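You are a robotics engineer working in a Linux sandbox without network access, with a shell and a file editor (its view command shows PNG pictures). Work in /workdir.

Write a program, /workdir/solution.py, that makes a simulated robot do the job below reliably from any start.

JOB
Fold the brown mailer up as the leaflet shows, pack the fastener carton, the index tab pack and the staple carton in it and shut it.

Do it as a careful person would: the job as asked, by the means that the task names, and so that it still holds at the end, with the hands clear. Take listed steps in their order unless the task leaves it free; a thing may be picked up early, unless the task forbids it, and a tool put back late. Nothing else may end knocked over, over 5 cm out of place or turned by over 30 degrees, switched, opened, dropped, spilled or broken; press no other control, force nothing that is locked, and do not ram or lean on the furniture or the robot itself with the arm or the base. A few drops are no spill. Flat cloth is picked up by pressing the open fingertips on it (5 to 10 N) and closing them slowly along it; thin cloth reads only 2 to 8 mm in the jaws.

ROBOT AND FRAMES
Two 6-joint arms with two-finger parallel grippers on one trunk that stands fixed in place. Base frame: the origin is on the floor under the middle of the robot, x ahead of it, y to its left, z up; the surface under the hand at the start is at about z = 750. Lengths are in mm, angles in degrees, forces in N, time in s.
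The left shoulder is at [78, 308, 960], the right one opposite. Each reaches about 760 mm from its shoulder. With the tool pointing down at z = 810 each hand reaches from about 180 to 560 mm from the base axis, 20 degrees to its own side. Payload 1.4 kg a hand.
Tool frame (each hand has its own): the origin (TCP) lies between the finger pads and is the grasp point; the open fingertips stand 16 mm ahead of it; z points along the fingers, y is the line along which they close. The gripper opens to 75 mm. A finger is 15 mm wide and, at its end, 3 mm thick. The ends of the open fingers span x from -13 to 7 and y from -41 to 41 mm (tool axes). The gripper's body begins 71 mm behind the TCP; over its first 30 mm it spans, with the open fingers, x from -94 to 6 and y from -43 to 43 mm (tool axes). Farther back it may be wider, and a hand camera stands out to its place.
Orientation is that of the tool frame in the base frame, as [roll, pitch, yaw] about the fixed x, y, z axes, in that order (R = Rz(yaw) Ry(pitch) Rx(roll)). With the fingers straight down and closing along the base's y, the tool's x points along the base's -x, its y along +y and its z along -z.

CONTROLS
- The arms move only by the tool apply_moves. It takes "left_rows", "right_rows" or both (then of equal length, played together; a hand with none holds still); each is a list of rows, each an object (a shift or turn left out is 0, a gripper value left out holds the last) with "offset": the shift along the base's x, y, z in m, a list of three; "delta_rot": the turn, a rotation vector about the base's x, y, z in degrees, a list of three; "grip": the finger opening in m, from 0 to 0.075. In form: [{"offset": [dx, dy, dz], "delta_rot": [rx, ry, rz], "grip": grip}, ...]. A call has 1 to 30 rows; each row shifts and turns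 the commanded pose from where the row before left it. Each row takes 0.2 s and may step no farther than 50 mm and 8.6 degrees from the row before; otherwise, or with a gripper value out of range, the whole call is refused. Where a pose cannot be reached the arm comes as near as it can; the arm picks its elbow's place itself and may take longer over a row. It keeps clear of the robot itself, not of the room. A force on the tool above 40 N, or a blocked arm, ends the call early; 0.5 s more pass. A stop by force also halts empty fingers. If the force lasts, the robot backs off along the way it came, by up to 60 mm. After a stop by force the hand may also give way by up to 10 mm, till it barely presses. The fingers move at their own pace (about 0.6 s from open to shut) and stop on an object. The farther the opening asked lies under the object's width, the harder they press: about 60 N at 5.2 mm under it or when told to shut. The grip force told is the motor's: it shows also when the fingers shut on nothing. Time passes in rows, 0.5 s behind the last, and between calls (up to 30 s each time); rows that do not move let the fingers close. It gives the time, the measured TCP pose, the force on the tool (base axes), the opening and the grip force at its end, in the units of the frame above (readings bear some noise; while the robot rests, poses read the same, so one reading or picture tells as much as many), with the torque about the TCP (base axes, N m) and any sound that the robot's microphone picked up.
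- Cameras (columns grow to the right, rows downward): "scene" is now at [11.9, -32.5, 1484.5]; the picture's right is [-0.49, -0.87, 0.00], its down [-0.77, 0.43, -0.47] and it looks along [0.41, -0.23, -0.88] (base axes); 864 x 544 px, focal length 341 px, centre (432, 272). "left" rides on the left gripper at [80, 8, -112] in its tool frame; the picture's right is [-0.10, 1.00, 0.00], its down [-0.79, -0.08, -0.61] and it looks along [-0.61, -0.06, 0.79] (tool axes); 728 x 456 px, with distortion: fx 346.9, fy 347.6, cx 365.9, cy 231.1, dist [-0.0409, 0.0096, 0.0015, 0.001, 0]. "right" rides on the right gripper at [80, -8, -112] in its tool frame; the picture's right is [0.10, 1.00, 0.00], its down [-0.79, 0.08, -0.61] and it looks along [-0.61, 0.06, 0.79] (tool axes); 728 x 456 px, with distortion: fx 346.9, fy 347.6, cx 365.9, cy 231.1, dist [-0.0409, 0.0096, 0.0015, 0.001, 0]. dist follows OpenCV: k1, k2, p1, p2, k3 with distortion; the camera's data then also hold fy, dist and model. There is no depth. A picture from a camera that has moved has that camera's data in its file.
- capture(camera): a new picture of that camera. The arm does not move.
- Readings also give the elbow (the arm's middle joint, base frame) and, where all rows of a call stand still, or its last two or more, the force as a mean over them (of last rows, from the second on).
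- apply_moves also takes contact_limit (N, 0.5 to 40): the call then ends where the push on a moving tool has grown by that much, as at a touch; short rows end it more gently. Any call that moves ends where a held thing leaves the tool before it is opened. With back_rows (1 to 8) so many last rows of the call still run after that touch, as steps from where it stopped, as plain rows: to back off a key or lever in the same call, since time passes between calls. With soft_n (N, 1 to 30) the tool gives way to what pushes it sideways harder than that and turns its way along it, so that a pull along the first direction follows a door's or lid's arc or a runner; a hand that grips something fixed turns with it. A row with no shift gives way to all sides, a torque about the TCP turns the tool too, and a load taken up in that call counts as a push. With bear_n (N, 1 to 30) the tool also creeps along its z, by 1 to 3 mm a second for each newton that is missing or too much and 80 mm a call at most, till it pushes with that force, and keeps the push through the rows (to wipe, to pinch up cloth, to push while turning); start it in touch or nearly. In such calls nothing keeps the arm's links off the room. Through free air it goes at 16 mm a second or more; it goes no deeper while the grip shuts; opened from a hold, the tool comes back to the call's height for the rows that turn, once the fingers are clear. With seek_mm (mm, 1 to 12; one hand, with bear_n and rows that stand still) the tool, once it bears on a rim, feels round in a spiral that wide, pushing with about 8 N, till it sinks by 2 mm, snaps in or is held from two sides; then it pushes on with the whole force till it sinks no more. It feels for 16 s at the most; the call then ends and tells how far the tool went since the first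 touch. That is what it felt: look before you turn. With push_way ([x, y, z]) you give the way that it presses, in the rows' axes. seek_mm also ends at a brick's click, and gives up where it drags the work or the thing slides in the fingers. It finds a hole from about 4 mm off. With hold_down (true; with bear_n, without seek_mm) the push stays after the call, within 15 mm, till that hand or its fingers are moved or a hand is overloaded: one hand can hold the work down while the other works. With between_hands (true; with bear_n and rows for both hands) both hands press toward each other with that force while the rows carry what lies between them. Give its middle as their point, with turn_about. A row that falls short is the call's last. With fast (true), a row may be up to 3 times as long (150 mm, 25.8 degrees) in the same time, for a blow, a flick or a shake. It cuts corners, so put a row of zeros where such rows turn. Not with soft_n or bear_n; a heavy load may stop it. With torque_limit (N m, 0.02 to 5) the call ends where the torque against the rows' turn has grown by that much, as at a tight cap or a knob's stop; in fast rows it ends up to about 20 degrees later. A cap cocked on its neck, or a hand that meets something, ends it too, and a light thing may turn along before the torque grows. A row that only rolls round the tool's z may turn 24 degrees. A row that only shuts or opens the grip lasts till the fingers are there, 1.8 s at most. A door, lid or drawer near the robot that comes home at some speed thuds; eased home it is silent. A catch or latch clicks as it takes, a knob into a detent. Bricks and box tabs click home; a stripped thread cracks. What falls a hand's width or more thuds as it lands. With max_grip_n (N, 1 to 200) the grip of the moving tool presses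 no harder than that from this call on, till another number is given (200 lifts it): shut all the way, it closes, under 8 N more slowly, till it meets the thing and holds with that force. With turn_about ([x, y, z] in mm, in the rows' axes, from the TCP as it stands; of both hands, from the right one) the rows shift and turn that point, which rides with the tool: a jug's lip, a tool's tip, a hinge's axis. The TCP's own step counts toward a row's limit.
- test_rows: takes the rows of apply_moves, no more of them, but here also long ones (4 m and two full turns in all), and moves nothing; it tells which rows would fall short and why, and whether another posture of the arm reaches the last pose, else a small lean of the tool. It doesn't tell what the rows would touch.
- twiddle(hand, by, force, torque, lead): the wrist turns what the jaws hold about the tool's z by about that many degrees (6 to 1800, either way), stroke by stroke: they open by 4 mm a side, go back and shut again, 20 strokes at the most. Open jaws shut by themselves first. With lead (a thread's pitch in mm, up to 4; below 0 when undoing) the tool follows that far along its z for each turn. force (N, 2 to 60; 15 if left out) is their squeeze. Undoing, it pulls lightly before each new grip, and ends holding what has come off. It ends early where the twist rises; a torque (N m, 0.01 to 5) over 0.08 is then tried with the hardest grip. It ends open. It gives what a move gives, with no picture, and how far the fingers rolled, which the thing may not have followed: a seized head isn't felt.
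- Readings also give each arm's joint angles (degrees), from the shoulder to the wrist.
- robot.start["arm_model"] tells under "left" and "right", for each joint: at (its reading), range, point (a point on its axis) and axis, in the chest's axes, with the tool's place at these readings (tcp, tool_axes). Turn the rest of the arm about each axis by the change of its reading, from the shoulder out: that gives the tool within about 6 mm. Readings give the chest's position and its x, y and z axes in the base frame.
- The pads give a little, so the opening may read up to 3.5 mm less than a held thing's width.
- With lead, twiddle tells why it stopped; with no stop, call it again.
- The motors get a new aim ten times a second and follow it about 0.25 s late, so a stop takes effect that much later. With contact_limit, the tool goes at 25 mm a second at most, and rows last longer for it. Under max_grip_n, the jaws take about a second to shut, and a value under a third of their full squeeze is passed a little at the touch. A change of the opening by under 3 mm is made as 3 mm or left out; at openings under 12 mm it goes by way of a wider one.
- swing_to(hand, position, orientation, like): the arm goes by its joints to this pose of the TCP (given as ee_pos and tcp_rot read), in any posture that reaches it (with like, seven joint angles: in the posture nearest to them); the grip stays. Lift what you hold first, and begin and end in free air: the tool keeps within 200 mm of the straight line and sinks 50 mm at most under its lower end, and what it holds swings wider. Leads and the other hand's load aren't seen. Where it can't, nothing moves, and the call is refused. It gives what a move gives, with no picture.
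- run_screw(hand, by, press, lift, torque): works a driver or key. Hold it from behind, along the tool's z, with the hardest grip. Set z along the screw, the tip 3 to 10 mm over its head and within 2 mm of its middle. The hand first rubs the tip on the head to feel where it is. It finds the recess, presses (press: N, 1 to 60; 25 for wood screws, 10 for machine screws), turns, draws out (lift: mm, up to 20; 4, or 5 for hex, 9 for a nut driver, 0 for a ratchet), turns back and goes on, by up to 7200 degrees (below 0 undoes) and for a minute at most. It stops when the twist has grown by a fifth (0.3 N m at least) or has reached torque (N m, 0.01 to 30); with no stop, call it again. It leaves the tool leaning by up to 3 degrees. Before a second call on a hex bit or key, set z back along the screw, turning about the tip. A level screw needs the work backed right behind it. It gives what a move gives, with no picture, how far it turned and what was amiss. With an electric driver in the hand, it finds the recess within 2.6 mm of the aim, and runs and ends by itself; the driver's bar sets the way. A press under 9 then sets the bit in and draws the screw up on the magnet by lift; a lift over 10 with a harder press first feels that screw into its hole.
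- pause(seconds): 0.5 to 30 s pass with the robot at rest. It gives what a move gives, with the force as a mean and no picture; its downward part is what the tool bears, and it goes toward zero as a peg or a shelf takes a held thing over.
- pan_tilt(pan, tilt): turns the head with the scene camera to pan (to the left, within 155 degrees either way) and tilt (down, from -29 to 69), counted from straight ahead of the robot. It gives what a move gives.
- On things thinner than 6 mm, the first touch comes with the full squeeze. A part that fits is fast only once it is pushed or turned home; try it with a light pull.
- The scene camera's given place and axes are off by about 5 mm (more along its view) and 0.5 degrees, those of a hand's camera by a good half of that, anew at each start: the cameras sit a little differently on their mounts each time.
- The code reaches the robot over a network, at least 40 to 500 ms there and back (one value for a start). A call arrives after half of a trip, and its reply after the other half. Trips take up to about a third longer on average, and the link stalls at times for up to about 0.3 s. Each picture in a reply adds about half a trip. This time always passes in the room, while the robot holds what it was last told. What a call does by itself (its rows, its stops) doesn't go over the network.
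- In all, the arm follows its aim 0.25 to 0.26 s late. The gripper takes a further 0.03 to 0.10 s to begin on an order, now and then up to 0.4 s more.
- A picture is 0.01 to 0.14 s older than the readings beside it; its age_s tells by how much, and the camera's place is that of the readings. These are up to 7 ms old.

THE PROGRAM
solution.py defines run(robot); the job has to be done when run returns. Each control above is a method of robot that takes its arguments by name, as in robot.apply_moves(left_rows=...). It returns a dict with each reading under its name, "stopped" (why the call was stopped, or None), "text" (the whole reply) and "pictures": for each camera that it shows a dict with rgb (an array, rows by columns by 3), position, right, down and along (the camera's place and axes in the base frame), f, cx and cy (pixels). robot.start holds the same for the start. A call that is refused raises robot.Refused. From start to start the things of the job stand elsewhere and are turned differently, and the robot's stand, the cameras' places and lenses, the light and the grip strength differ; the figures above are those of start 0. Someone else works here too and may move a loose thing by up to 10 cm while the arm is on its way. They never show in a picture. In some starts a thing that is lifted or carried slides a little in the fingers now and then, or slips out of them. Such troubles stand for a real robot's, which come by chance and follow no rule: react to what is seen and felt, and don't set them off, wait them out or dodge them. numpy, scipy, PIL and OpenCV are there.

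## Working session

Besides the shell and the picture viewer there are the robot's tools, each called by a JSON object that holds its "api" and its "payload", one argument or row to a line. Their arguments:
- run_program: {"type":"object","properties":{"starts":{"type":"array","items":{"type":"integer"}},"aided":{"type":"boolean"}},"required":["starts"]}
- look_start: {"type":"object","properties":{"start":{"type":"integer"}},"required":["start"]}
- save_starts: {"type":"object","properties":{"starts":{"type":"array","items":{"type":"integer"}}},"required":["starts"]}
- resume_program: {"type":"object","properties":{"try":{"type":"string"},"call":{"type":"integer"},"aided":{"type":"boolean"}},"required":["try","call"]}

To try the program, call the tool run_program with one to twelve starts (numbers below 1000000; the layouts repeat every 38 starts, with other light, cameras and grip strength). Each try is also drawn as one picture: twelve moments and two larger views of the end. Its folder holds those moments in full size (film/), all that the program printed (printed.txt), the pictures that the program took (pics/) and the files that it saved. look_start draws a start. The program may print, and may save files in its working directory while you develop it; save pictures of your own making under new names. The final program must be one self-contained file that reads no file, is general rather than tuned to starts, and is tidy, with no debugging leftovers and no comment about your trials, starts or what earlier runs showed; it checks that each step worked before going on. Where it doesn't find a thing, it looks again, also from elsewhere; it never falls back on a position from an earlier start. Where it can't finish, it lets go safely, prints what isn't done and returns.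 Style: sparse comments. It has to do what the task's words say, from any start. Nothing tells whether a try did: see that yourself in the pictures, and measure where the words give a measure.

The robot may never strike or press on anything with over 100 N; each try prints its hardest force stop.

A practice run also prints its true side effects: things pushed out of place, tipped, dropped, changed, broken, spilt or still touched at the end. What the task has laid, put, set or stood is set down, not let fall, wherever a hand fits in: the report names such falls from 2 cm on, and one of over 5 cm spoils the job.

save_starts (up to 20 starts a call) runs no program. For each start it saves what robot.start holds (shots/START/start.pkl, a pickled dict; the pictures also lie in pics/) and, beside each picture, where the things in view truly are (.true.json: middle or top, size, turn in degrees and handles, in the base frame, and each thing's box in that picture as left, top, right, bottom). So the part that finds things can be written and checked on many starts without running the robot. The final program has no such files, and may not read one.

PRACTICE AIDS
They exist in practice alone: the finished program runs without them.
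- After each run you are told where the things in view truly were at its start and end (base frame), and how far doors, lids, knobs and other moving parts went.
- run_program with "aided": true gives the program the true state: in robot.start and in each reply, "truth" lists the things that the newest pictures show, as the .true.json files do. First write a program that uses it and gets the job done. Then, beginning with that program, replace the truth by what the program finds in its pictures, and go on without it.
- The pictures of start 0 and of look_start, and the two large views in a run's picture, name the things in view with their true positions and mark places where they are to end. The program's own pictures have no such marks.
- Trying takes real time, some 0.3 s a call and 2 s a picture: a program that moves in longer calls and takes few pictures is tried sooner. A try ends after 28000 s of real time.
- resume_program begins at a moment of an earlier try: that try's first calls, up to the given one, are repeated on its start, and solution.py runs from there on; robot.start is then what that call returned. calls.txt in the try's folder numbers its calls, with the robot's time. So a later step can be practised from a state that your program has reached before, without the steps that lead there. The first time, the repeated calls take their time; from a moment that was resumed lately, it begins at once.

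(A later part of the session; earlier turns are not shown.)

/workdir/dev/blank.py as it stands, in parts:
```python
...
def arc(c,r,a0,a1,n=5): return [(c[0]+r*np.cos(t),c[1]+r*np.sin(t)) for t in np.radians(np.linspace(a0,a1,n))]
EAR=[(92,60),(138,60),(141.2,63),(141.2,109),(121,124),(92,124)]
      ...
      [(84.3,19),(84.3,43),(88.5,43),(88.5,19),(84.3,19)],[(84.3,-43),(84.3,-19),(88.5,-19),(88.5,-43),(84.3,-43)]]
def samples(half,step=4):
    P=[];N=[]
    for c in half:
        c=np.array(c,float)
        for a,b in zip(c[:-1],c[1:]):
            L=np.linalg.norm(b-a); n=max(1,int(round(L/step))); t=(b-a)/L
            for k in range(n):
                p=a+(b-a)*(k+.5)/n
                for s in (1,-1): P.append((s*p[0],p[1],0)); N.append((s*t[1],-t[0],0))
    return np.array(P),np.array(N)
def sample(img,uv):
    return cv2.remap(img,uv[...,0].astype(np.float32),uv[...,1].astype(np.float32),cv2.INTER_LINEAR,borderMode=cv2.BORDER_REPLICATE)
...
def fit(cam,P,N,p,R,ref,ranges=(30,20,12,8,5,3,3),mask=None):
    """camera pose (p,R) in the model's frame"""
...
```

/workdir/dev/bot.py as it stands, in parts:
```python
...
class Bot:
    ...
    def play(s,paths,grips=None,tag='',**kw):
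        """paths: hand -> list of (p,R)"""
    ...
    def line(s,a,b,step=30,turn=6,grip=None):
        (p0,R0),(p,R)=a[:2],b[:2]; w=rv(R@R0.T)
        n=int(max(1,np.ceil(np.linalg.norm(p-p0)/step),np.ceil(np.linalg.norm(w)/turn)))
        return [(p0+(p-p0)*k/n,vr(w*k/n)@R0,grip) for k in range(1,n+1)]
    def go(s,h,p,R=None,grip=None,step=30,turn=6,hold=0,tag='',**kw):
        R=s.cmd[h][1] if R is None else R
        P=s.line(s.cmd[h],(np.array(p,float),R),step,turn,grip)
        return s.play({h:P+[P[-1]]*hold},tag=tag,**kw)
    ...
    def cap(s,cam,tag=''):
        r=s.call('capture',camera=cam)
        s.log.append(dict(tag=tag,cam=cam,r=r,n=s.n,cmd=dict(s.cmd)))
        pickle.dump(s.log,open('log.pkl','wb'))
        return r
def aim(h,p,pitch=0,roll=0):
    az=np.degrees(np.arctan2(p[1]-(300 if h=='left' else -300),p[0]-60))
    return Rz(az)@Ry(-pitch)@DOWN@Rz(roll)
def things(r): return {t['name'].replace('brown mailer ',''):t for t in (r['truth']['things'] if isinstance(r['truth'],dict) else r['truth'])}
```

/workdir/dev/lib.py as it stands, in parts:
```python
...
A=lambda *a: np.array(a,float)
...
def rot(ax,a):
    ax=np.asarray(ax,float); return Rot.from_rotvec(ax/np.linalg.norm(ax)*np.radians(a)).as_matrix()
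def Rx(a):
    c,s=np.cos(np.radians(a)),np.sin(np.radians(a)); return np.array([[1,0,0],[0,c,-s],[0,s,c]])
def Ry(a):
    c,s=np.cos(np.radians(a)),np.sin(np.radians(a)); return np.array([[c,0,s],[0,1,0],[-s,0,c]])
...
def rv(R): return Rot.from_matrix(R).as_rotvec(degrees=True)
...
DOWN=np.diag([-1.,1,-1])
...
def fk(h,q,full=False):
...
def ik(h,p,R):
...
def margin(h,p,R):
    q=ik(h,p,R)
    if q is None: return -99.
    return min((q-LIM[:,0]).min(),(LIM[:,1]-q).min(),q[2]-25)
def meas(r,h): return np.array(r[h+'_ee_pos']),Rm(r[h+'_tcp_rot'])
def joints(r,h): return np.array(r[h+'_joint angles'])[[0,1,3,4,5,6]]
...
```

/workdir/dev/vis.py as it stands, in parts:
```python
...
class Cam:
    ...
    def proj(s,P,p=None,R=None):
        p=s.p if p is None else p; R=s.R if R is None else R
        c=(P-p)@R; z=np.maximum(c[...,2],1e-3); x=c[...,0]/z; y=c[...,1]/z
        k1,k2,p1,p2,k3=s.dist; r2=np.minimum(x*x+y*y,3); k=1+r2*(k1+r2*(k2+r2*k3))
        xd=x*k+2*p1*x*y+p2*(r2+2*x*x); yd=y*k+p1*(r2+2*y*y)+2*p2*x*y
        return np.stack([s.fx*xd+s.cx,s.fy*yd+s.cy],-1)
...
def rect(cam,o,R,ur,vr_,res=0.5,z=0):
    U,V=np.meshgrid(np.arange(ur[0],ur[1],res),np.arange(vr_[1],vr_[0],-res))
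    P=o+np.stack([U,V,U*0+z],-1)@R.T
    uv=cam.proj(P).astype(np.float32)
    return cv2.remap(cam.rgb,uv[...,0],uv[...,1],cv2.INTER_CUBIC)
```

View /workdir/dev/v.png

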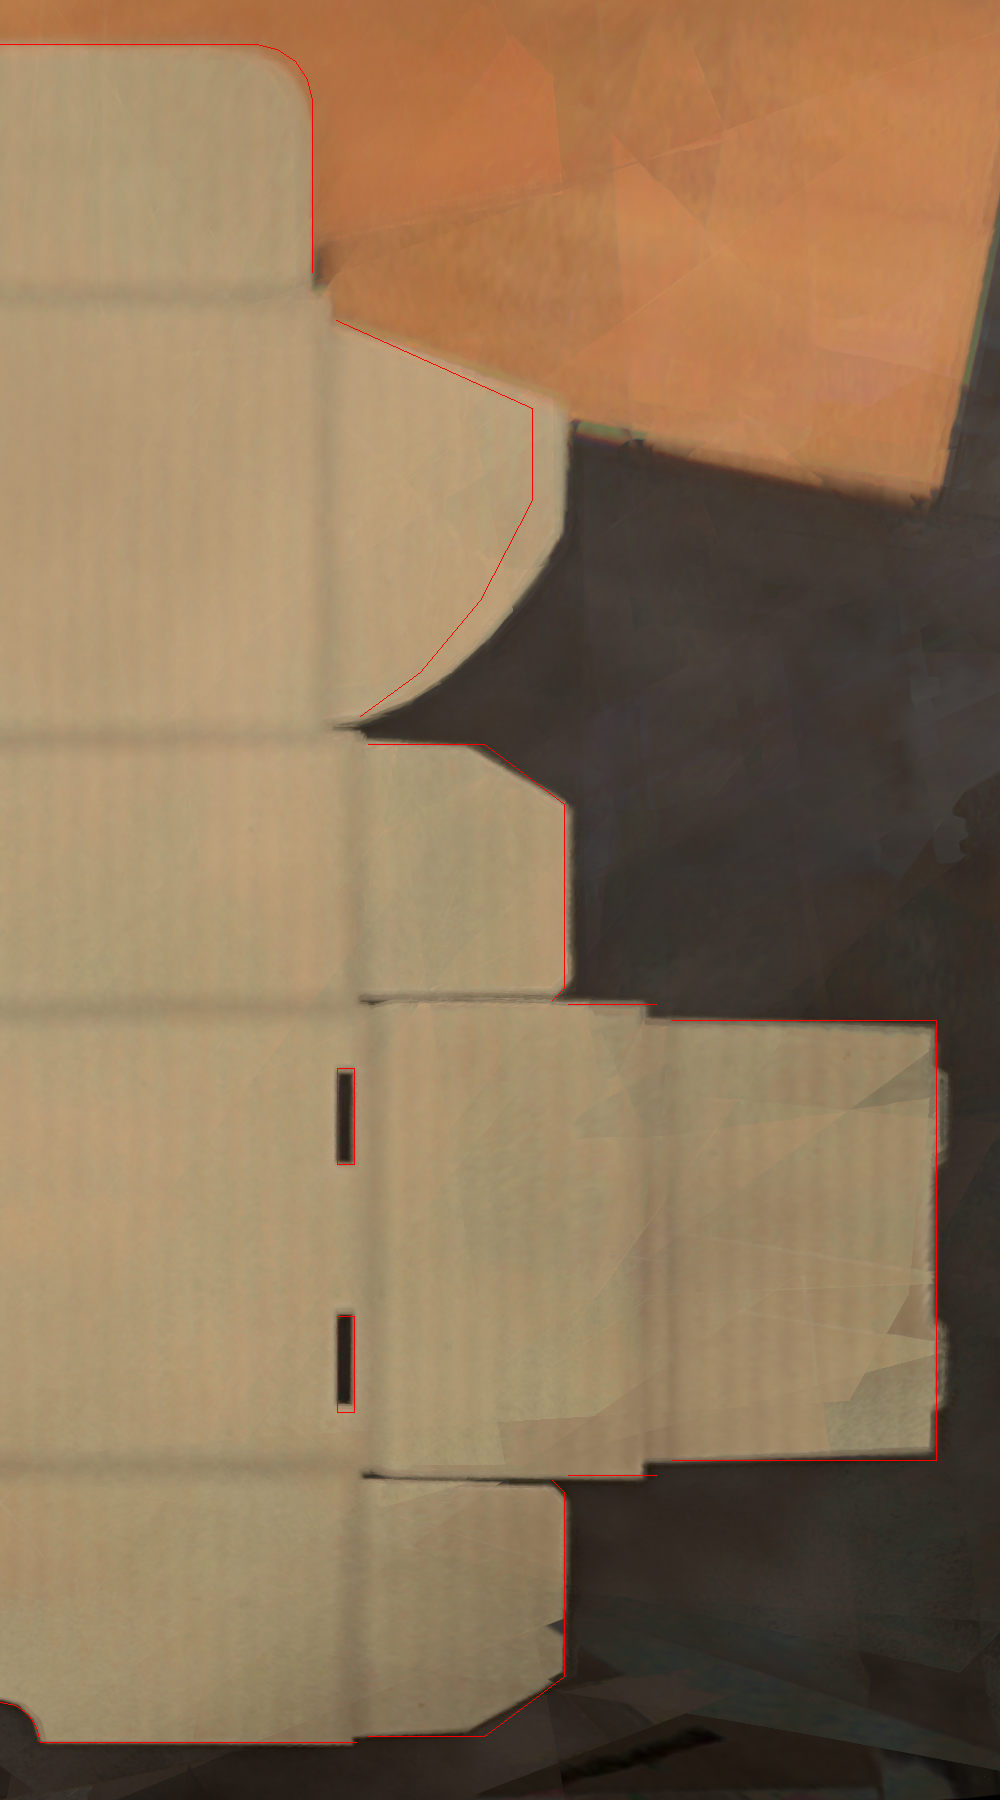

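```bash
cd /workdir; python3 - <<'E'
import re
s=open('dev/blank.py').read()
a=s.index('EAR='); b=s.index('def samples')
s=s[:a]+'''EAR=[(92,60.5),(140,61),(143.3,64.5),(143.3,109),(118,123.7),(92,124.3)]
HALF=[arc((0,-126.2),10,90,0)+[(89,-126.2)],
      [(u,-v) for u,v in EAR[::-1]][:-1],
      [(145,-59),(162,-59)],[(164,-54.5),(234.5,-52.5),(234.5,-43)],[(234.5,-18),(234.5,18)],[(234.5,43),(234.5,52.5),(164,54.5)],[(162,59),(145,59)],
      EAR[1:],
      [(92,130.5),(105,136.5),(118,147),(130,160),(142,177),(142,209),(84,230.3)],[(78,242)]+arc((62,283.9),16,0,90)+[(0,299.9)],
      [(84.5,19.5),(84.5,41.5),(88.3,41.5),(88.3,19.5),(84.5,19.5)],[(84.5,-41.5),(84.5,-19.5),(88.3,-19.5),(88.3,-41.5),(84.5,-41.5)]]
'''+s[b:]
open('dev/blank.py','w').write(s)
E
cat > dev/t1.py <<'E'
import pickle,sys
from blank import *
from PIL import Image
L=pickle.load(open('runs/005_start13/log.pkl','rb'))
o=A(356,-57,752.7); Rw=Rz(-101.7)
P,N=samples(HALF)
acc=[];out=[];prev={}
for l in L:
    c=Cam(l['r']['pictures'][l['cam']])
    ref=np.median(sample(c.rgb,c.proj(o+np.array([[u,v,0] for u in range(-70,71,10) for v in range(-100,120,10)])@Rw.T)[None])[0],0)
    best=None
    for dp,dR in [(np.zeros(3),np.eye(3))]+prev.get(l['cam'],[])[-3:]:
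        x=fit(c,P,N,Rw.T@(c.p+c.R@dp-o),Rw.T@c.R@dR,ref,ranges=(50,40,30,30,20,12,8,5,3,3) if l['cam']!='scene' else (8,5,3,2))
        if best is None or x[2]['n']>best[2]['n']: best=x
    p,R,inf=best
    prev.setdefault(l['cam'],[]).append((c.R.T@(o+Rw@p-c.p),c.R.T@Rw@R))
    dR=Rw@R@c.R.T
    if l['cam']!='scene':
        h=l['cam']; tp,tR=fk(h,ik(h,*l['cmd'][h]))
        t=c.p-tR@A(80,8 if h=='left' else -8,-112)
        print(l['cam'],inf['n'],inf['of'],round(inf['med'],2),'cam',o+Rw@p-c.p,rv(dR),'in tool',tR.T@rv(dR),'tcp',o+Rw@p+dR@(t-c.p)-t,tR.T@(o+Rw@p+dR@(t-c.p)-t))
    else: print(inf,o+Rw@p-c.p,rv(dR))
    out.append((p,R))
    c.p,c.R=p,R
    im=rect(c,A(0,0,0),np.eye(3),(-250,250),(-140,310),0.25)
    if l['cam']!='scene' and inf['n']>inf['of']*.2: acc.append(im)
pickle.dump(out,open('dev/poses.pkl','wb'))
acc=np.array(acc); acc=np.concatenate([acc,acc[:,:,::-1]])[:,:,1000:]
im=np.sort(acc,0)[-5].copy()
f=lambda u,v:(int(u/0.25),int((310-v)/0.25))
for c in HALF:
    for a,b in zip(c[:-1],c[1:]): cv2.line(im,f(*a),f(*b),(255,0,0),1)
Image.fromarray(im).rotate(90,expand=True).resize((1350,750)).save('dev/v.png')
E
python3 dev/t1.py
```

```text
{'n': 462, 'of': 470, 'med': 0.17491520156207135} [  9.1   0.3 -13.8] [-0.8 -0.3 -0.3]
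right 249 348 0.28 cam [13.9 -9.5  3.6] [-1.8  4.6 -0.3] in tool [-1.1  4.8  0.3] tcp [  4.8 -13.4  -2.5] [  3.6 -13.8   2.5]
right 201 352 0.34 cam [ 12.5 -10.2   5.8] [-2.1  5.1 -0.3] in tool [-1.1  5.4  0.3] tcp [  2.6 -14.8  -1.1] [  6.2 -13.6   1.1]
right 93 295 0.52 cam [ -8.3 -13.5  -7.2] [-1.  -0.9  1.1] in tool [ 0.7 -1.1 -1.1] tcp [ -6.4 -13.8  -5.7] [  2.5 -15.    5.7]
right 121 268 0.34 cam [11.5 -9.9 -0.7] [-2.8  4.9 -0.8] in tool [-4.6  3.3  0.8] tcp [  2.7 -15.5  -4.1] [15.1 -4.2  4.1]
right 171 253 0.31 cam [  9.4 -10.2  -0.2] [-2.3  5.4  0.4] in tool [-1.1  5.8  0.1] tcp [  1.9 -12.5 -11.8] [  9.9 -11.4   8.4]
right 204 311 0.31 cam [11.  -7.1  0.7] [-1.1  5.1  0.1] in tool [1.3 5.  0.2] tcp [ 2.  -8.9 -7.6] [-1.3 -9.5  7.1]
right 154 186 0.34 cam [ 14.9 -14.6  -0.6] [-4.5  4.1 -0.1] in tool [-3.5  5.   0.3] tcp [  9.4 -20.8 -10.9] [ 22.6 -10.    5.2]
right 146 189 0.46 cam [ 7.5 -8.6  0.5] [-2.1  4.8 -0.2] in tool [-0.5  5.2  0.3] tcp [  0.8 -11.9  -9.4] [  8.1 -10.7   7. ]
left 282 390 0.26 cam [ 1.4 -0.7 -5.7] [ 0.8 -1.6 -2.4] in tool [-1.6 -0.7  2.4] tcp [ 2.1 -1.5 -4.9] [-2.6  0.2  4.9]
left 193 372 0.3 cam [ 0.8  1.1 -4.6] [ 1.  -1.3 -2.4] in tool [-1.6 -0.4  2.4] tcp [ 0.9  0.7 -4.3] [-0.3  1.1  4.3]
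left 182 374 0.44 cam [ 4.4 -2.2 -3.7] [ 1.  -1.2 -2.5] in tool [-1.2  0.9  2.5] tcp [ 3.4  0.  -5.2] [-0.   3.4  5.2]
left 205 287 0.51 cam [-5.3  1.2 -8.1] [ 0.7 -1.2 -3.2] in tool [-0.4 -1.3  3.2] tcp [-2.6 -2.1 -6.3] [ 2.9 -1.5  6.3]
left 230 295 0.33 cam [ 0.8 -0.3 -4.3] [ 2.  -1.6 -2.2] in tool [-1.3 -0.2  3.1] tcp [-0.1 -1.6 -4.2] [ 1.1 -1.4  4.2]
left 169 260 0.23 cam [ 5.6 -2.1 -3.9] [ 1.  -2.  -2.3] in tool [-1.7  0.5  2.6] tcp [ 5.3 -0.9 -5.1] [-0.9  4.6  5.7]
left 192 279 0.28 cam [-0.4 -0.2 -7.4] [ 1.9 -1.6 -2.5] in tool [-0.6 -1.1  3.3] tcp [ 0.7 -3.  -4.8] [ 1.6 -1.9  5.1]
left 166 192 0.24 cam [ 3.7  0.4 -4.5] [ 1.3 -1.5 -1.9] in tool [-1.2 -0.7  2.4] tcp [ 3.7 -0.9 -3.4] [-2.2  1.1  4.5]
```

View /workdir/dev/v.png

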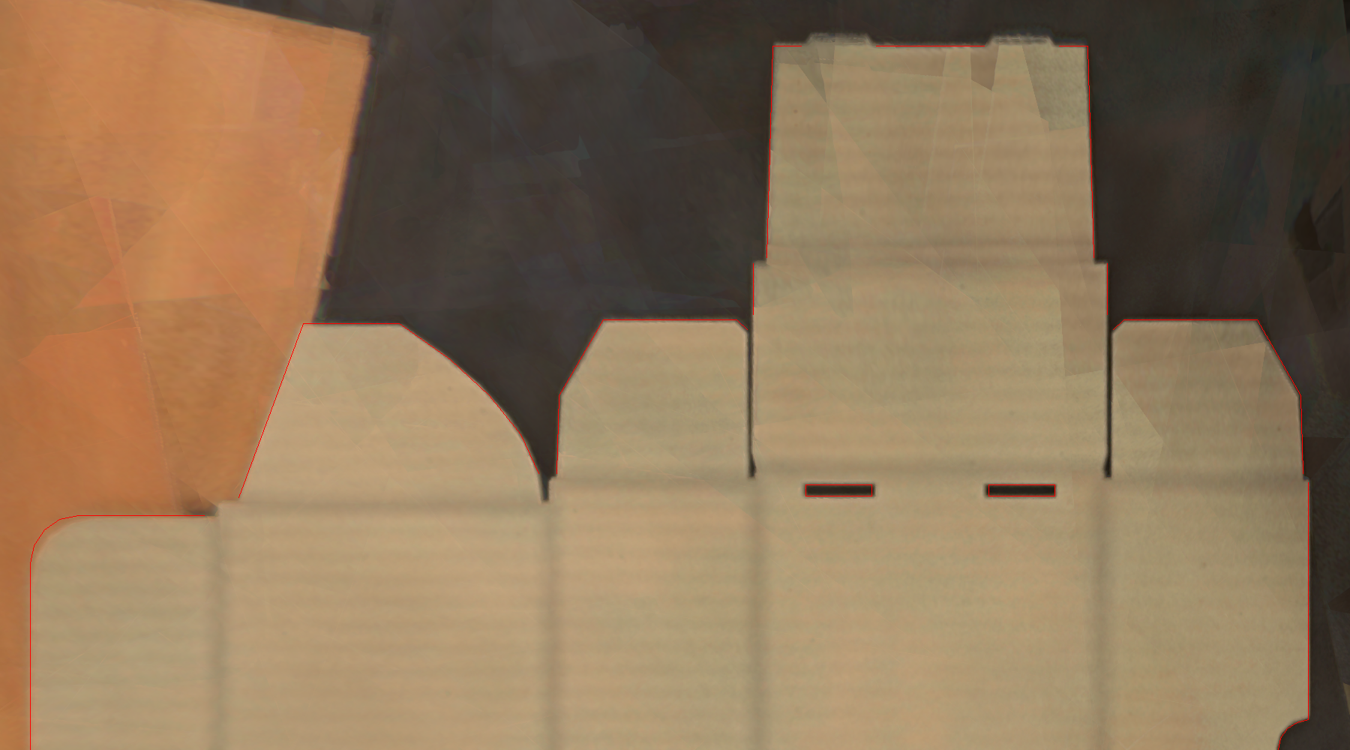

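```bash
cd /workdir; python3 - <<'E'
s=open('dev/bot.py').read()
s=s.replace("s.log.append(dict(tag=tag,cam=cam,r=r,n=s.n,cmd=dict(s.cmd)))","s.log.append(dict(tag=tag,cam=cam,r=r,n=s.n,cmd=dict(s.cmd),rd={k:v for k,v in s.r.items() if k!='pictures'}))")
open('dev/bot.py','w').write(s)
E
cat > solution.py <<'E'
import sys; sys.path.insert(0,'/workdir/dev')
from bot import *
def run(robot):
    sys.stdout=open('out.txt','w',buffering=1)
    b=Bot(robot)
    m=things(robot.start)['brown mailer']; c=np.array(m['centre'])
    b.go('right',A(250,-450,980),DOWN)
    b.cap('scene')
    rng=np.random.default_rng(1); J=[]
    for h in ('right','left'):
        k=0
        while k<14:
            p=c+A(rng.uniform(-90,60),rng.uniform(-110,110),rng.uniform(50,150))
            R=aim(h,p,rng.uniform(-10,45),rng.uniform(-70,70))@Rx(rng.uniform(-25,25))
            if margin(h,p,R)<8: continue
            if min(margin(h,*x[:2]) for x in b.line(b.cmd[h],(p,R)))<2: continue
            b.go(h,p,R,grip=[75,40,0][k%3]); b.cap(h,'cal'); k+=1
            J.append((h,'big',ik(h,*b.cmd[h]),joints(b.r,h),b.r['time_s']))
        p=A(330,-120 if h=='right' else 120,860); b.go(h,p,aim(h,p,15),grip=75); q0=ik(h,*b.cmd[h])
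        for a,n in [(3,3),(3,1),(-3,6),(-3,1),(-2,1),(-1,1),(-.5,1),(0,1),(.5,1),(1,1),(1.5,1),(2,1),(2.5,1),(3,1),(3,10),(0,2),(-.5,1),(-1,1),(-1.5,1),(-2,1),(-2.5,1),(-3,1),(-3.5,1),(3,25),(-3,25),(3,3),(-3,3)]:
            q=q0+a*A(1,1,-1,1,1,1); qa=ik(h,*b.cmd[h])
            n=max(n,int(np.ceil(np.abs(q-qa).max()/2)))
            b.play({h:[fk(h,qa+(q-qa)*k/n) for k in range(1,n+1)]})
            J.append((h,f'{a},{n}',q-q0,joints(b.r,h)-q0,b.r['time_s']))
        b.go(h,A(250,-450 if h=='right' else 450,980),DOWN,grip=75)
    pickle.dump(J,open('J.pkl','wb'))
E
```

```text
(no output)
```

{"api": "run_program", "payload": {
  "starts": [13,16],
  "aided": true
}}

```text
start 13: the program ran to its end; ended at 167 s after 116 calls; force stops 0; side effects: none; picture: runs/006_start13/film.png
truly, at the start (base frame, mm): brown mailer middle [356.0, -57.0, 751.0], turned -102.0 degrees; fastener carton middle [348.0, 295.0, 766.0], turned -94.0 degrees; brown mailer inside top [360.0, -58.0, 753.0], turned -102.0 degrees; index tab pack middle [433.0, 294.0, 766.0], turned -90.0 degrees; staple carton middle [518.0, 294.0, 766.0], turned -87.0 degrees; brown mailer front wall middle [266.0, -38.0, 751.0], turned to 0.0 degrees (shut 90.0, open 0.0); goods board middle [433.0, 294.0, 754.0], turned -90.0 degrees; brown mailer right front ear middle [244.0, -152.0, 751.0], turned to -0.0 degrees (shut 90.0, open 0.0); brown mailer left front ear middle [291.0, 75.0, 751.0], turned to -0.0 degrees (shut 90.0, open 0.0); brown mailer right outer wall middle [330.0, -182.0, 751.0], turned to -0.0 degrees (shut 90.0, open 0.0); brown mailer left outer wall middle [382.0, 68.0, 751.0], turned to -0.0 degrees (shut 90.0, open 0.0); brown mailer back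 wall middle [446.0, -76.0, 751.0], turned to -0.0 degrees (shut 90.0, open 0.0); brown mailer right wall top middle [323.0, -219.0, 751.0], turned to 0.0 degrees (shut 90.0, open 0.0); brown mailer left wall top middle [389.0, 106.0, 751.0], turned to 0.0 degrees (shut 90.0, open 0.0); brown mailer left inner wall middle [397.0, 142.0, 751.0], turned to 0.0 degrees (shut 90.0, open 0.0); brown mailer right back ear middle [421.0, -188.0, 751.0], turned to 0.0 degrees (shut 90.0, open 0.0)
truly, at the end (base frame, mm): brown mailer middle [356.0, -57.0, 751.0], turned -102.0 degrees; fastener carton middle [348.0, 295.0, 766.0], turned -94.0 degrees; brown mailer inside top [360.0, -58.0, 753.0], turned -102.0 degrees; index tab pack middle [433.0, 294.0, 766.0], turned -90.0 degrees; staple carton middle [518.0, 294.0, 766.0], turned -87.0 degrees; brown mailer right inner wall middle [315.0, -256.0, 751.0], turned to 0.0 degrees (shut 90.0, open 0.0); brown mailer right wall top middle [323.0, -219.0, 751.0], turned to 0.0 degrees (shut 90.0, open 0.0); goods board middle [433.0, 294.0, 754.0], turned -90.0 degrees; brown mailer right outer wall middle [330.0, -182.0, 751.0], turned to -0.0 degrees (shut 90.0, open 0.0); cleaning drawer middle [363.0, -500.0, 637.0], slid to 0.0 (shut 0.0, open 270.0); brown mailer right front ear middle [244.0, -152.0, 751.0], turned to -0.0 degrees (shut 90.0, open 0.0); brown mailer right back ear middle [421.0, -188.0, 751.0], turned to 0.0 degrees (shut 90.0, open 0.0); stationery drawer middle [364.0, 300.0, 637.0], slid to 0.0 (shut 0.0, open 270.0); brown mailer left inner wall middle [397.0, 142.0, 751.0], turned to 0.0 degrees (shut 90.0, open 0.0); brown mailer right lid wing middle [513.0, -199.0, 751.0], turned to 0.0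 degrees (shut 90.0, open 0.0); dusting cloth middle [633.0, -568.0, 833.0], its own corners [[761.0, -552.0, 825.0], [750.0, -537.0, 830.0], [752.0, -534.0, 836.0], [751.0, -560.0, 841.0]], 27% lying open
truly, parts that move: brown mailer front wall turns from 90 (shut) to 0 (open) degrees: 0 at the start, 0 to 0 on the way, 0 at the end; brown mailer right front ear turns from 90 (shut) to 0 (open) degrees: -0 at the start, -0 to -0 on the way, -0 at the end; brown mailer left front ear turns from 90 (shut) to 0 (open) degrees: -0 at the start, -0 to -0 on the way, -0 at the end; brown mailer right outer wall turns from 90 (shut) to 0 (open) degrees: -0 at the start, -0 to -0 on the way, -0 at the end; brown mailer left outer wall turns from 90 (shut) to 0 (open) degrees: -0 at the start, -0 to -0 on the way, -0 at the end; brown mailer back wall turns from 90 (shut) to 0 (open) degrees: -0 at the start, -0 to -0 on the way, -0 at the end; brown mailer right wall top turns from 90 (shut) to 0 (open) degrees: 0 at the start, 0 to 0 on the way, 0 at the end; brown mailer left wall top turns from 90 (shut) to 0 (open) degrees: 0 at the start, 0 to 0 on the way, 0 at the end

start 16: the program ran to its end; ended at 203 s after 116 calls; force stops 0; side effects: none; picture: runs/006_start16/film.png
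truly, at the start (base frame, mm): brown mailer middle [359.0, -103.0, 751.0], turned -86.0 degrees; fastener carton middle [340.0, 240.0, 766.0], turned -93.0 degrees; brown mailer inside top [363.0, -103.0, 753.0], turned -86.0 degrees; index tab pack middle [425.0, 240.0, 766.0], turned -90.0 degrees; staple carton middle [510.0, 240.0, 766.0], turned -87.0 degrees; brown mailer front wall middle [268.0, -110.0, 751.0], turned to 0.0 degrees (shut 90.0, open 0.0); brown mailer left front ear middle [261.0, 6.0, 751.0], turned to -0.0 degrees (shut 90.0, open 0.0); brown mailer left outer wall middle [350.0, 24.0, 751.0], turned to -0.0 degrees (shut 90.0, open 0.0); brown mailer back wall middle [451.0, -97.0, 751.0], turned to -0.0 degrees (shut 90.0, open 0.0); brown mailer right front ear middle [277.0, -225.0, 751.0], turned to -0.0 degrees (shut 90.0, open 0.0); brown mailer right outer wall middle [368.0, -231.0, 751.0], turned to -0.0 degrees (shut 90.0, open 0.0); goods board middle [425.0, 240.0, 754.0], turned -90.0 degrees; brown mailer left wall top middle [348.0, 62.0, 751.0], turned to 0.0 degrees (shut 90.0, open 0.0); brown mailer left back ear middle [442.0, 18.0, 751.0], turned to 0.0 degrees (shut 90.0, open 0.0); brown mailer left inner wall middle [345.0, 99.0, 751.0], turned to 0.0 degrees (shut 90.0, open 0.0); brown mailer right wall top middle [370.0, -269.0, 751.0], turned to 0.0 degrees (shut 90.0, open 0.0)
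truly, at the end (base frame, mm): brown mailer middle [359.0, -103.0, 751.0], turned -86.0 degrees; fastener carton middle [340.0, 240.0, 766.0], turned -93.0 degrees; brown mailer inside top [363.0, -103.0, 753.0], turned -86.0 degrees; index tab pack middle [425.0, 240.0, 766.0], turned -90.0 degrees; staple carton middle [510.0, 240.0, 766.0], turned -87.0 degrees; brown mailer right inner wall middle [373.0, -306.0, 751.0], turned to 0.0 degrees (shut 90.0, open 0.0); brown mailer right wall top middle [370.0, -269.0, 751.0], turned to 0.0 degrees (shut 90.0, open 0.0); brown mailer right front ear middle [277.0, -225.0, 751.0], turned to -0.0 degrees (shut 90.0, open 0.0); brown mailer right outer wall middle [368.0, -231.0, 751.0], turned to -0.0 degrees (shut 90.0, open 0.0); goods board middle [425.0, 240.0, 754.0], turned -90.0 degrees; cleaning drawer middle [363.0, -550.0, 637.0], slid to 0.0 (shut 0.0, open 270.0); brown mailer right back ear middle [457.0, -213.0, 751.0], turned to 0.0 degrees (shut 90.0, open 0.0); brown mailer front wall middle [268.0, -110.0, 751.0], turned to 0.0 degrees (shut 90.0, open 0.0); stationery drawer middle [364.0, 250.0, 637.0], slid to 0.0 (shut 0.0, open 270.0); brown mailer left inner wall middle [345.0, 99.0, 751.0], turned to 0.0 degrees (shut 90.0, open 0.0); dusting cloth middle [633.0, -618.0, 833.0], its own corners [[761.0, -602.0, 825.0], [750.0, -587.0, 830.0], [752.0, -584.0, 836.0], [751.0, -610.0, 841.0]], 27% lying open
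truly, parts that move: brown mailer front wall turns from 90 (shut) to 0 (open) degrees: 0 at the start, 0 to 0 on the way, 0 at the end; brown mailer left front ear turns from 90 (shut) to 0 (open) degrees: -0 at the start, -0 to -0 on the way, -0 at the end; brown mailer left outer wall turns from 90 (shut) to 0 (open) degrees: -0 at the start, -0 to -0 on the way, -0 at the end; brown mailer back wall turns from 90 (shut) to 0 (open) degrees: -0 at the start, -0 to -0 on the way, -0 at the end; brown mailer right front ear turns from 90 (shut) to 0 (open) degrees: -0 at the start, -0 to -0 on the way, -0 at the end; brown mailer right outer wall turns from 90 (shut) to 0 (open) degrees: -0 at the start, -0 to -0 on the way, -0 at the end; brown mailer left wall top turns from 90 (shut) to 0 (open) degrees: 0 at the start, 0 to 0 on the way, 0 at the end; brown mailer left back ear turns from 90 (shut) to 0 (open) degrees: 0 at the start, 0 to 0 on the way, 0 at the end
```

```bash
cd /workdir; python3 - <<'E'
import pickle,numpy as np
import matplotlib
E
python3 - <<'E'
import pickle,numpy as np
np.set_printoptions(precision=1,suppress=True,linewidth=200,sign=' ')
J=pickle.load(open('/workdir/runs/006_start13/J.pkl','rb'))
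for h,t,c,q,tt in J[6:41]: print(h[0],t,*( (q-c,) if t=='big' else (q,q-c)))
for s in (13,16):
  J=pickle.load(open(f'/workdir/runs/006_start{s}/J.pkl','rb'))
  for h,t,c,q,tt in J:
    if t in('3,25','-3,25'): print(s,h[0],t,q-c)
E
```

```text
r big [-0.6 -1.1  0.8 -2.8  0.9 -0.3]
r big [-0.1  2.  -1.9  2.9  1.4  1.6]
r big [-0.7  1.1 -1.3  2.6  0.3  1.8]
r big [ 0.2  1.3 -1.1 -1.6  1.2 -1.6]
r big [ 0.3 -0.5 -0.3  1.4  0.9  1.2]
r big [-0.3 -0.7  1.1  1.4 -0.7  2. ]
r big [ 0.2 -1.1  1.  -1.7  1.4 -1.8]
r big [ 0.1  2.5 -1.4 -1.2 -0.8  2.3]
r 3,3 [ 2.6  2.2 -1.8  1.7  2.   2. ] [-0.4 -0.8  1.2 -1.3 -1.  -1. ]
r 3,1 [ 2.6  2.2 -1.8  1.7  2.2  2.2] [-0.4 -0.8  1.2 -1.3 -0.8 -0.8]
r -3,6 [-2.7 -1.   1.8 -1.4 -1.9 -1.8] [ 0.3  2.  -1.2  1.6  1.1  1.2]
r -3,1 [-2.7 -1.   1.8 -1.6 -2.1 -2. ] [ 0.3  2.  -1.2  1.4  0.9  1. ]
r -2,1 [-2.3 -0.9  1.7 -1.6 -2.  -1.9] [-0.3  1.1 -0.3  0.4  0.   0.1]
r -1,1 [-1.5 -0.8  1.7 -1.6 -1.9 -1.8] [-0.5  0.2  0.7 -0.6 -0.9 -0.8]
r -0.5,1 [-0.9 -0.7  1.7 -1.5 -1.5 -1.6] [-0.4 -0.2  1.2 -1.  -1.  -1.1]
r 0,1 [-0.5 -0.7  1.2 -1.3 -1.  -0.9] [-0.5 -0.7  1.2 -1.3 -1.  -0.9]
r 0.5,1 [ 0.1 -0.3  0.6 -0.8 -0.3 -0.3] [-0.4 -0.8  1.1 -1.3 -0.8 -0.8]
r 1,1 [ 0.6  0.   0.5 -0.6  0.3 -0.1] [-0.4 -1.   1.5 -1.6 -0.7 -1.1]
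r 1.5,1 [ 0.9  0.3  0.1 -0.3  0.6  0.4] [-0.6 -1.2  1.6 -1.8 -0.9 -1.1]
r 2,1 [ 1.6  1.1 -0.8  0.5  1.1  1.2] [-0.4 -0.9  1.2 -1.5 -0.9 -0.8]
r 2.5,1 [ 2.1  1.3 -0.9  0.7  1.7  1.4] [-0.4 -1.2  1.6 -1.8 -0.8 -1.1]
r 3,1 [ 2.6  1.9 -1.5  1.3  2.3  2.3] [-0.4 -1.1  1.5 -1.7 -0.7 -0.7]
r 3,10 [ 2.6  2.  -1.7  1.5  2.3  2.3] [-0.4 -1.   1.3 -1.5 -0.7 -0.7]
r 0,2 [ 0.3  1.6 -1.   1.2  1.2  1. ] [ 0.3  1.6 -1.   1.2  1.2  1. ]
r -0.5,1 [ 0.   1.4 -0.6  0.8  0.5  0.4] [ 0.5  1.9 -1.1  1.3  1.   0.9]
r -1,1 [-0.6  1.2 -0.4  0.5  0.1  0.1] [ 0.4  2.2 -1.4  1.5  1.1  1.1]
r -1.5,1 [-1.   0.3  0.6 -0.2 -0.3 -0.5] [ 0.5  1.8 -0.9  1.3  1.2  1. ]
r -2,1 [-1.5 -0.1  0.9 -0.7 -0.8 -0.8] [ 0.5  1.9 -1.1  1.3  1.2  1.2]
r -2.5,1 [-2.1 -0.3  1.1 -1.  -1.4 -1.3] [ 0.4  2.2 -1.4  1.5  1.1  1.2]
r -3,1 [-2.6 -1.2  2.  -1.7 -1.8 -1.9] [ 0.4  1.8 -1.   1.3  1.2  1.1]
r -3.5,1 [-3.2 -1.5  2.2 -2.  -2.5 -2.6] [ 0.3  2.  -1.3  1.5  1.   0.9]
r 3,25 [ 2.4  2.1 -1.5  1.2  2.1  2.2] [-0.6 -0.9  1.5 -1.8 -0.9 -0.8]
r -3,25 [-2.3 -1.   2.2 -2.2 -1.8 -1.9] [ 0.7  2.  -0.8  0.8  1.2  1.1]
r 3,4 [ 2.8  2.  -1.3  0.8  2.1  2.1] [-0.2 -1.   1.7 -2.2 -0.9 -0.9]
r -3,4 [-2.3 -0.7  1.6 -1.7 -1.6 -1.6] [ 0.7  2.3 -1.4  1.3  1.4  1.4]
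13 r 3,25 [-0.6 -0.9  1.5 -1.8 -0.9 -0.8]
13 r -3,25 [ 0.7  2.  -0.8  0.8  1.2  1.1]
13 l 3,25 [-0.4 -0.7  0.3 -0.8 -1.  -0.8]
13 l -3,25 [ 1.   2.2 -1.4  1.5  1.3  1.2]
16 r 3,25 [-0.5 -0.7  1.2 -1.5 -1.5 -0.8]
16 r -3,25 [ 0.8  2.  -0.7  0.7  1.2  0.9]
16 l 3,25 [-0.7 -1.2  1.3 -1.3 -1.2 -1.4]
16 l -3,25 [ 0.6  1.3 -0.9  1.1  1.   0.8]Traceback (most recent call last):
  File "<stdin>", line 2, in <module>
ModuleNotFoundError: No module named 'matplotlib'
```

```bash
cd /workdir; cat > dev/plan1.py <<'E'
from lib import *
# find left-hand poses whose camera sees the right hand along given tool axes
def campose(h,p,R):
    s=1 if h=='left' else -1
    al=A(-.61,-.06*s,.79); al/=np.linalg.norm(al)
    return p+R@A(80,8*s,-112),R@al
rng=np.random.default_rng(0)
out=[]
for d in [A(0,1,0),A(1,0,0),A(-1,0,0),A(0,0,1),A(.6,.6,.5),A(-.6,.6,.5)]:
    best=None
    for k in range(60000):
        p=A(rng.uniform(250,500),rng.uniform(-200,50),rng.uniform(900,1200)); R=Rot.random(random_state=rng).as_matrix()
        m=margin('right',p,R)
        if m<10: continue
        tgt=p+R@A(-25,0,-55); c=tgt+R@d/np.linalg.norm(d)*270; v=(tgt-c)/270
        for ro in range(0,360,30):
            a=np.cross(v,A(0,0,1)); a/=np.linalg.norm(a); a=rot(v,ro)@a
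            M=np.c_[np.cross(a,v),a,v]@Ry(22)
            pl=c-M@A(80,8,-112)
            m2=min(m,margin('left',pl,M))
            if pl[2]>860 and c[2]>860 and pl[1]>p[1]+80 and (best is None or m2>best[0]): best=(m2,p,R,pl,M)
        if best and best[0]>30: break
    print(d,best[0],best[1],best[3]); out.append(best)
pickle.dump(out,open('/workdir/dev/views.pkl','wb'))
E
python3 dev/plan1.py
cat >> dev/bot.py <<'E'
def jline(h,a,q,grip=None,step=4):
    qa=ik(h,*a); n=int(max(1,np.ceil(np.abs(q-qa).max()/step)))
    while True:
        P=[fk(h,qa+(q-qa)*k/n) for k in range(n+1)]
        if all(np.linalg.norm(x[0]-y[0])<45 and np.linalg.norm(rv(x[1]@y[1].T))<8 for x,y in zip(P,P[1:])): break
        n+=1
    return [(p,R,grip) for p,R in P[1:]]
E
cat > solution.py <<'E'
import sys; sys.path.insert(0,'/workdir/dev')
from bot import *
def run(robot):
    sys.stdout=open('out.txt','w',buffering=1)
    b=Bot(robot)
    for m,p,R,pl,M in pickle.load(open('/workdir/dev/views.pkl','rb')):
        b.play({'left':jline('left',b.cmd['left'],A(-20,5,95,60,90,0))})
        b.play({'right':jline('right',b.cmd['right'],ik('right',p,R),grip=40)})
        b.play({'left':jline('left',b.cmd['left'],ik('left',pl,M))})
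        b.cap('left')
E
```

```text
[0. 1. 0.] 36.43086008021196 [ 357.6   41.5 1068.7] [ 273.1  158.9 1142.2]
[1. 0. 0.] 34.95718397584841 [ 280.6  -51.8 1199.3] [ 200.7   43.4 1214.1]
[-1.  0.  0.] 40.553815637110986 [ 432.   -50.7 1019.8] [ 331.9   94.3 1064.1]
[0. 0. 1.] 36.49900918872995 [ 270.2  -90.6 1173. ] [ 247.4    6.4 1179.5]
[0.6 0.6 0.5] 34.42429703919976 [ 294.1  -47.8 1000.3] [ 268.4   33.9 1083.9]
[-0.6  0.6  0.5] 49.20868188431034 [ 356.   -72.1 1044.2] [ 298.5   50.4 1116.1]
```

{"api": "run_program", "payload": {
  "starts": [6]
}}

```text
start 6: the program ran to its end; ended at 84 s after 25 calls; force stops 0; side effects: none; picture: runs/007_start6/film.png
truly, at the start (base frame, mm): brown mailer middle [433.0, -245.0, 751.0], turned -97.0 degrees; fastener carton middle [390.0, 190.0, 766.0], turned -93.0 degrees; brown mailer inside top [436.0, -246.0, 753.0], turned -97.0 degrees; index tab pack middle [475.0, 190.0, 766.0], turned -90.0 degrees; staple carton middle [560.0, 190.0, 766.0], turned -87.0 degrees; brown mailer left front ear middle [356.0, -120.0, 751.0], turned to -0.0 degrees (shut 90.0, open 0.0); brown mailer front wall middle [341.0, -234.0, 751.0], turned to 0.0 degrees (shut 90.0, open 0.0); brown mailer left outer wall middle [448.0, -118.0, 751.0], turned to -0.0 degrees (shut 90.0, open 0.0); brown mailer left wall top middle [452.0, -80.0, 751.0], turned to 0.0 degrees (shut 90.0, open 0.0); brown mailer left inner wall middle [456.0, -43.0, 751.0], turned to 0.0 degrees (shut 90.0, open 0.0); brown mailer right front ear middle [329.0, -349.0, 751.0], turned to -0.0 degrees (shut 90.0, open 0.0); brown mailer left back ear middle [536.0, -141.0, 751.0], turned to 0.0 degrees (shut 90.0, open 0.0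); brown mailer back wall middle [524.0, -256.0, 751.0], turned to -0.0 degrees (shut 90.0, open 0.0); brown mailer right outer wall middle [417.0, -372.0, 751.0], turned to -0.0 degrees (shut 90.0, open 0.0); brown mailer right wall top middle [413.0, -410.0, 751.0], turned to 0.0 degrees (shut 90.0, open 0.0); goods board middle [475.0, 190.0, 754.0], turned -90.0 degrees
truly, at the end (base frame, mm): brown mailer middle [433.0, -245.0, 751.0], turned -97.0 degrees; fastener carton middle [390.0, 190.0, 766.0], turned -93.0 degrees; brown mailer inside top [436.0, -246.0, 753.0], turned -97.0 degrees; index tab pack middle [475.0, 190.0, 766.0], turned -90.0 degrees; staple carton middle [560.0, 190.0, 766.0], turned -87.0 degrees; brown mailer left front ear middle [356.0, -120.0, 751.0], turned to -0.0 degrees (shut 90.0, open 0.0); brown mailer left wall top middle [452.0, -80.0, 751.0], turned to 0.0 degrees (shut 90.0, open 0.0); brown mailer left outer wall middle [448.0, -118.0, 751.0], turned to -0.0 degrees (shut 90.0, open 0.0); brown mailer left inner wall middle [456.0, -43.0, 751.0], turned to 0.0 degrees (shut 90.0, open 0.0); brown mailer front wall middle [341.0, -234.0, 751.0], turned to 0.0 degrees (shut 90.0, open 0.0); brown mailer back wall middle [524.0, -256.0, 751.0], turned to -0.0 degrees (shut 90.0, open 0.0); brown mailer right front ear middle [329.0, -349.0, 751.0], turned to -0.0 degrees (shut 90.0, open 0.0); goods board middle [475.0, 190.0, 754.0], turned -90.0 degrees; brown mailer right outer wall middle [417.0, -372.0, 751.0], turned to -0.0 degrees (shut 90.0, open 0.0); brown mailer right back ear middle [509.0, -370.0, 751.0], turned to 0.0 degrees (shut 90.0, open 0.0); brown mailer right wall top middle [413.0, -410.0, 751.0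], turned to 0.0 degrees (shut 90.0, open 0.0)
truly, parts that move: brown mailer left front ear turns from 90 (shut) to 0 (open) degrees: -0 at the start, -0 to -0 on the way, -0 at the end; brown mailer front wall turns from 90 (shut) to 0 (open) degrees: 0 at the start, 0 to 0 on the way, 0 at the end; brown mailer left outer wall turns from 90 (shut) to 0 (open) degrees: -0 at the start, -0 to -0 on the way, -0 at the end; brown mailer left wall top turns from 90 (shut) to 0 (open) degrees: 0 at the start, 0 to 0 on the way, 0 at the end; brown mailer left inner wall turns from 90 (shut) to 0 (open) degrees: 0 at the start, 0 to 0 on the way, 0 at the end; brown mailer right front ear turns from 90 (shut) to 0 (open) degrees: -0 at the start, -0 to -0 on the way, -0 at the end; brown mailer left back ear turns from 90 (shut) to 0 (open) degrees: 0 at the start, 0 to 0 on the way, 0 at the end; brown mailer back wall turns from 90 (shut) to 0 (open) degrees: -0 at the start, -0 to -0 on the way, -0 at the end
```

```bash
cd /workdir; python3 - <<'E'
import pickle,sys
sys.path.insert(0,'dev')
from vis import *
from PIL import Image
L=pickle.load(open('runs/007_start6/log.pkl','rb'))
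W=Image.new('RGB',(728*2,456*3))
for i,l in enumerate(L):
    im=(255*(l['r']['pictures']['left']['rgb']/255.)**0.55).astype(np.uint8)
    W.paste(Image.fromarray(im),((i%2)*728,(i//2)*456))
W.save('dev/v.png')
E
```

```text
(no output)
```

View /workdir/dev/v.png

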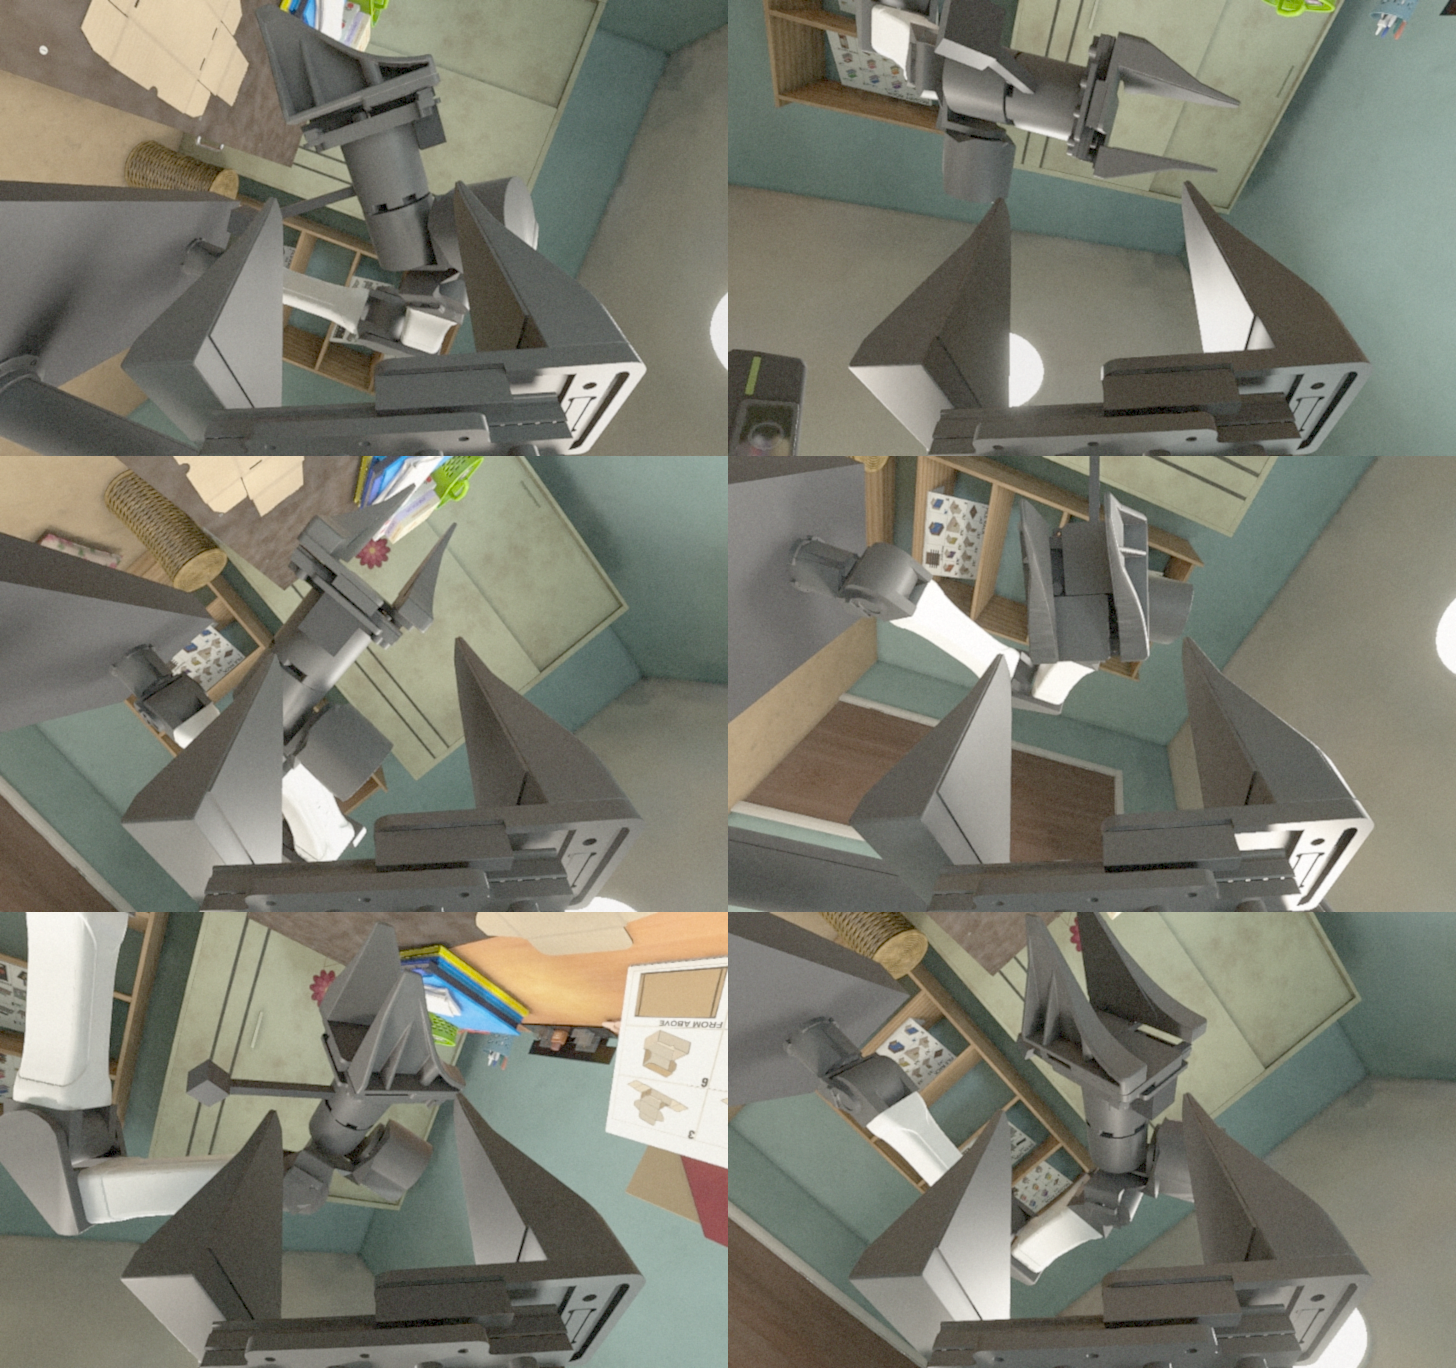

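```bash
cd /workdir; python3 - <<'E'
import pickle,sys
sys.path.insert(0,'dev')
from vis import *
from PIL import Image
L=pickle.load(open('runs/007_start6/log.pkl','rb'))
ims=[]
for i,ax,z in [(0,(0,2),20),(1,(1,2),5)]:
    l=L[i]; c=Cam(l['r']['pictures']['left']); p,R=meas(l['rd'],'right')
    n=3-ax[0]-ax[1]
    M=np.c_[R[:,ax[0]],R[:,ax[1]],R[:,n]]
    print(R.T@(c.p-p))
    im=rect(c,p,M,(-130,70),(-210,40),0.28,z); im=(255*(im/255.)**0.55).astype(np.uint8)
    f=lambda u,v:(int((u+130)/.28),int((40-v)/.28))
    for u in range(-120,70,20):
        for v in range(-200,40,20): cv2.drawMarker(im,f(u,v),(255,0,0) if u*v==0 else (255,255,0),0,5)
    ims.append(im)
Image.fromarray(np.hstack(ims)).save('dev/v.png')
E
```

```text
[-38.2 270.9 -63.1]
[244.8   8.6 -48.6]
```

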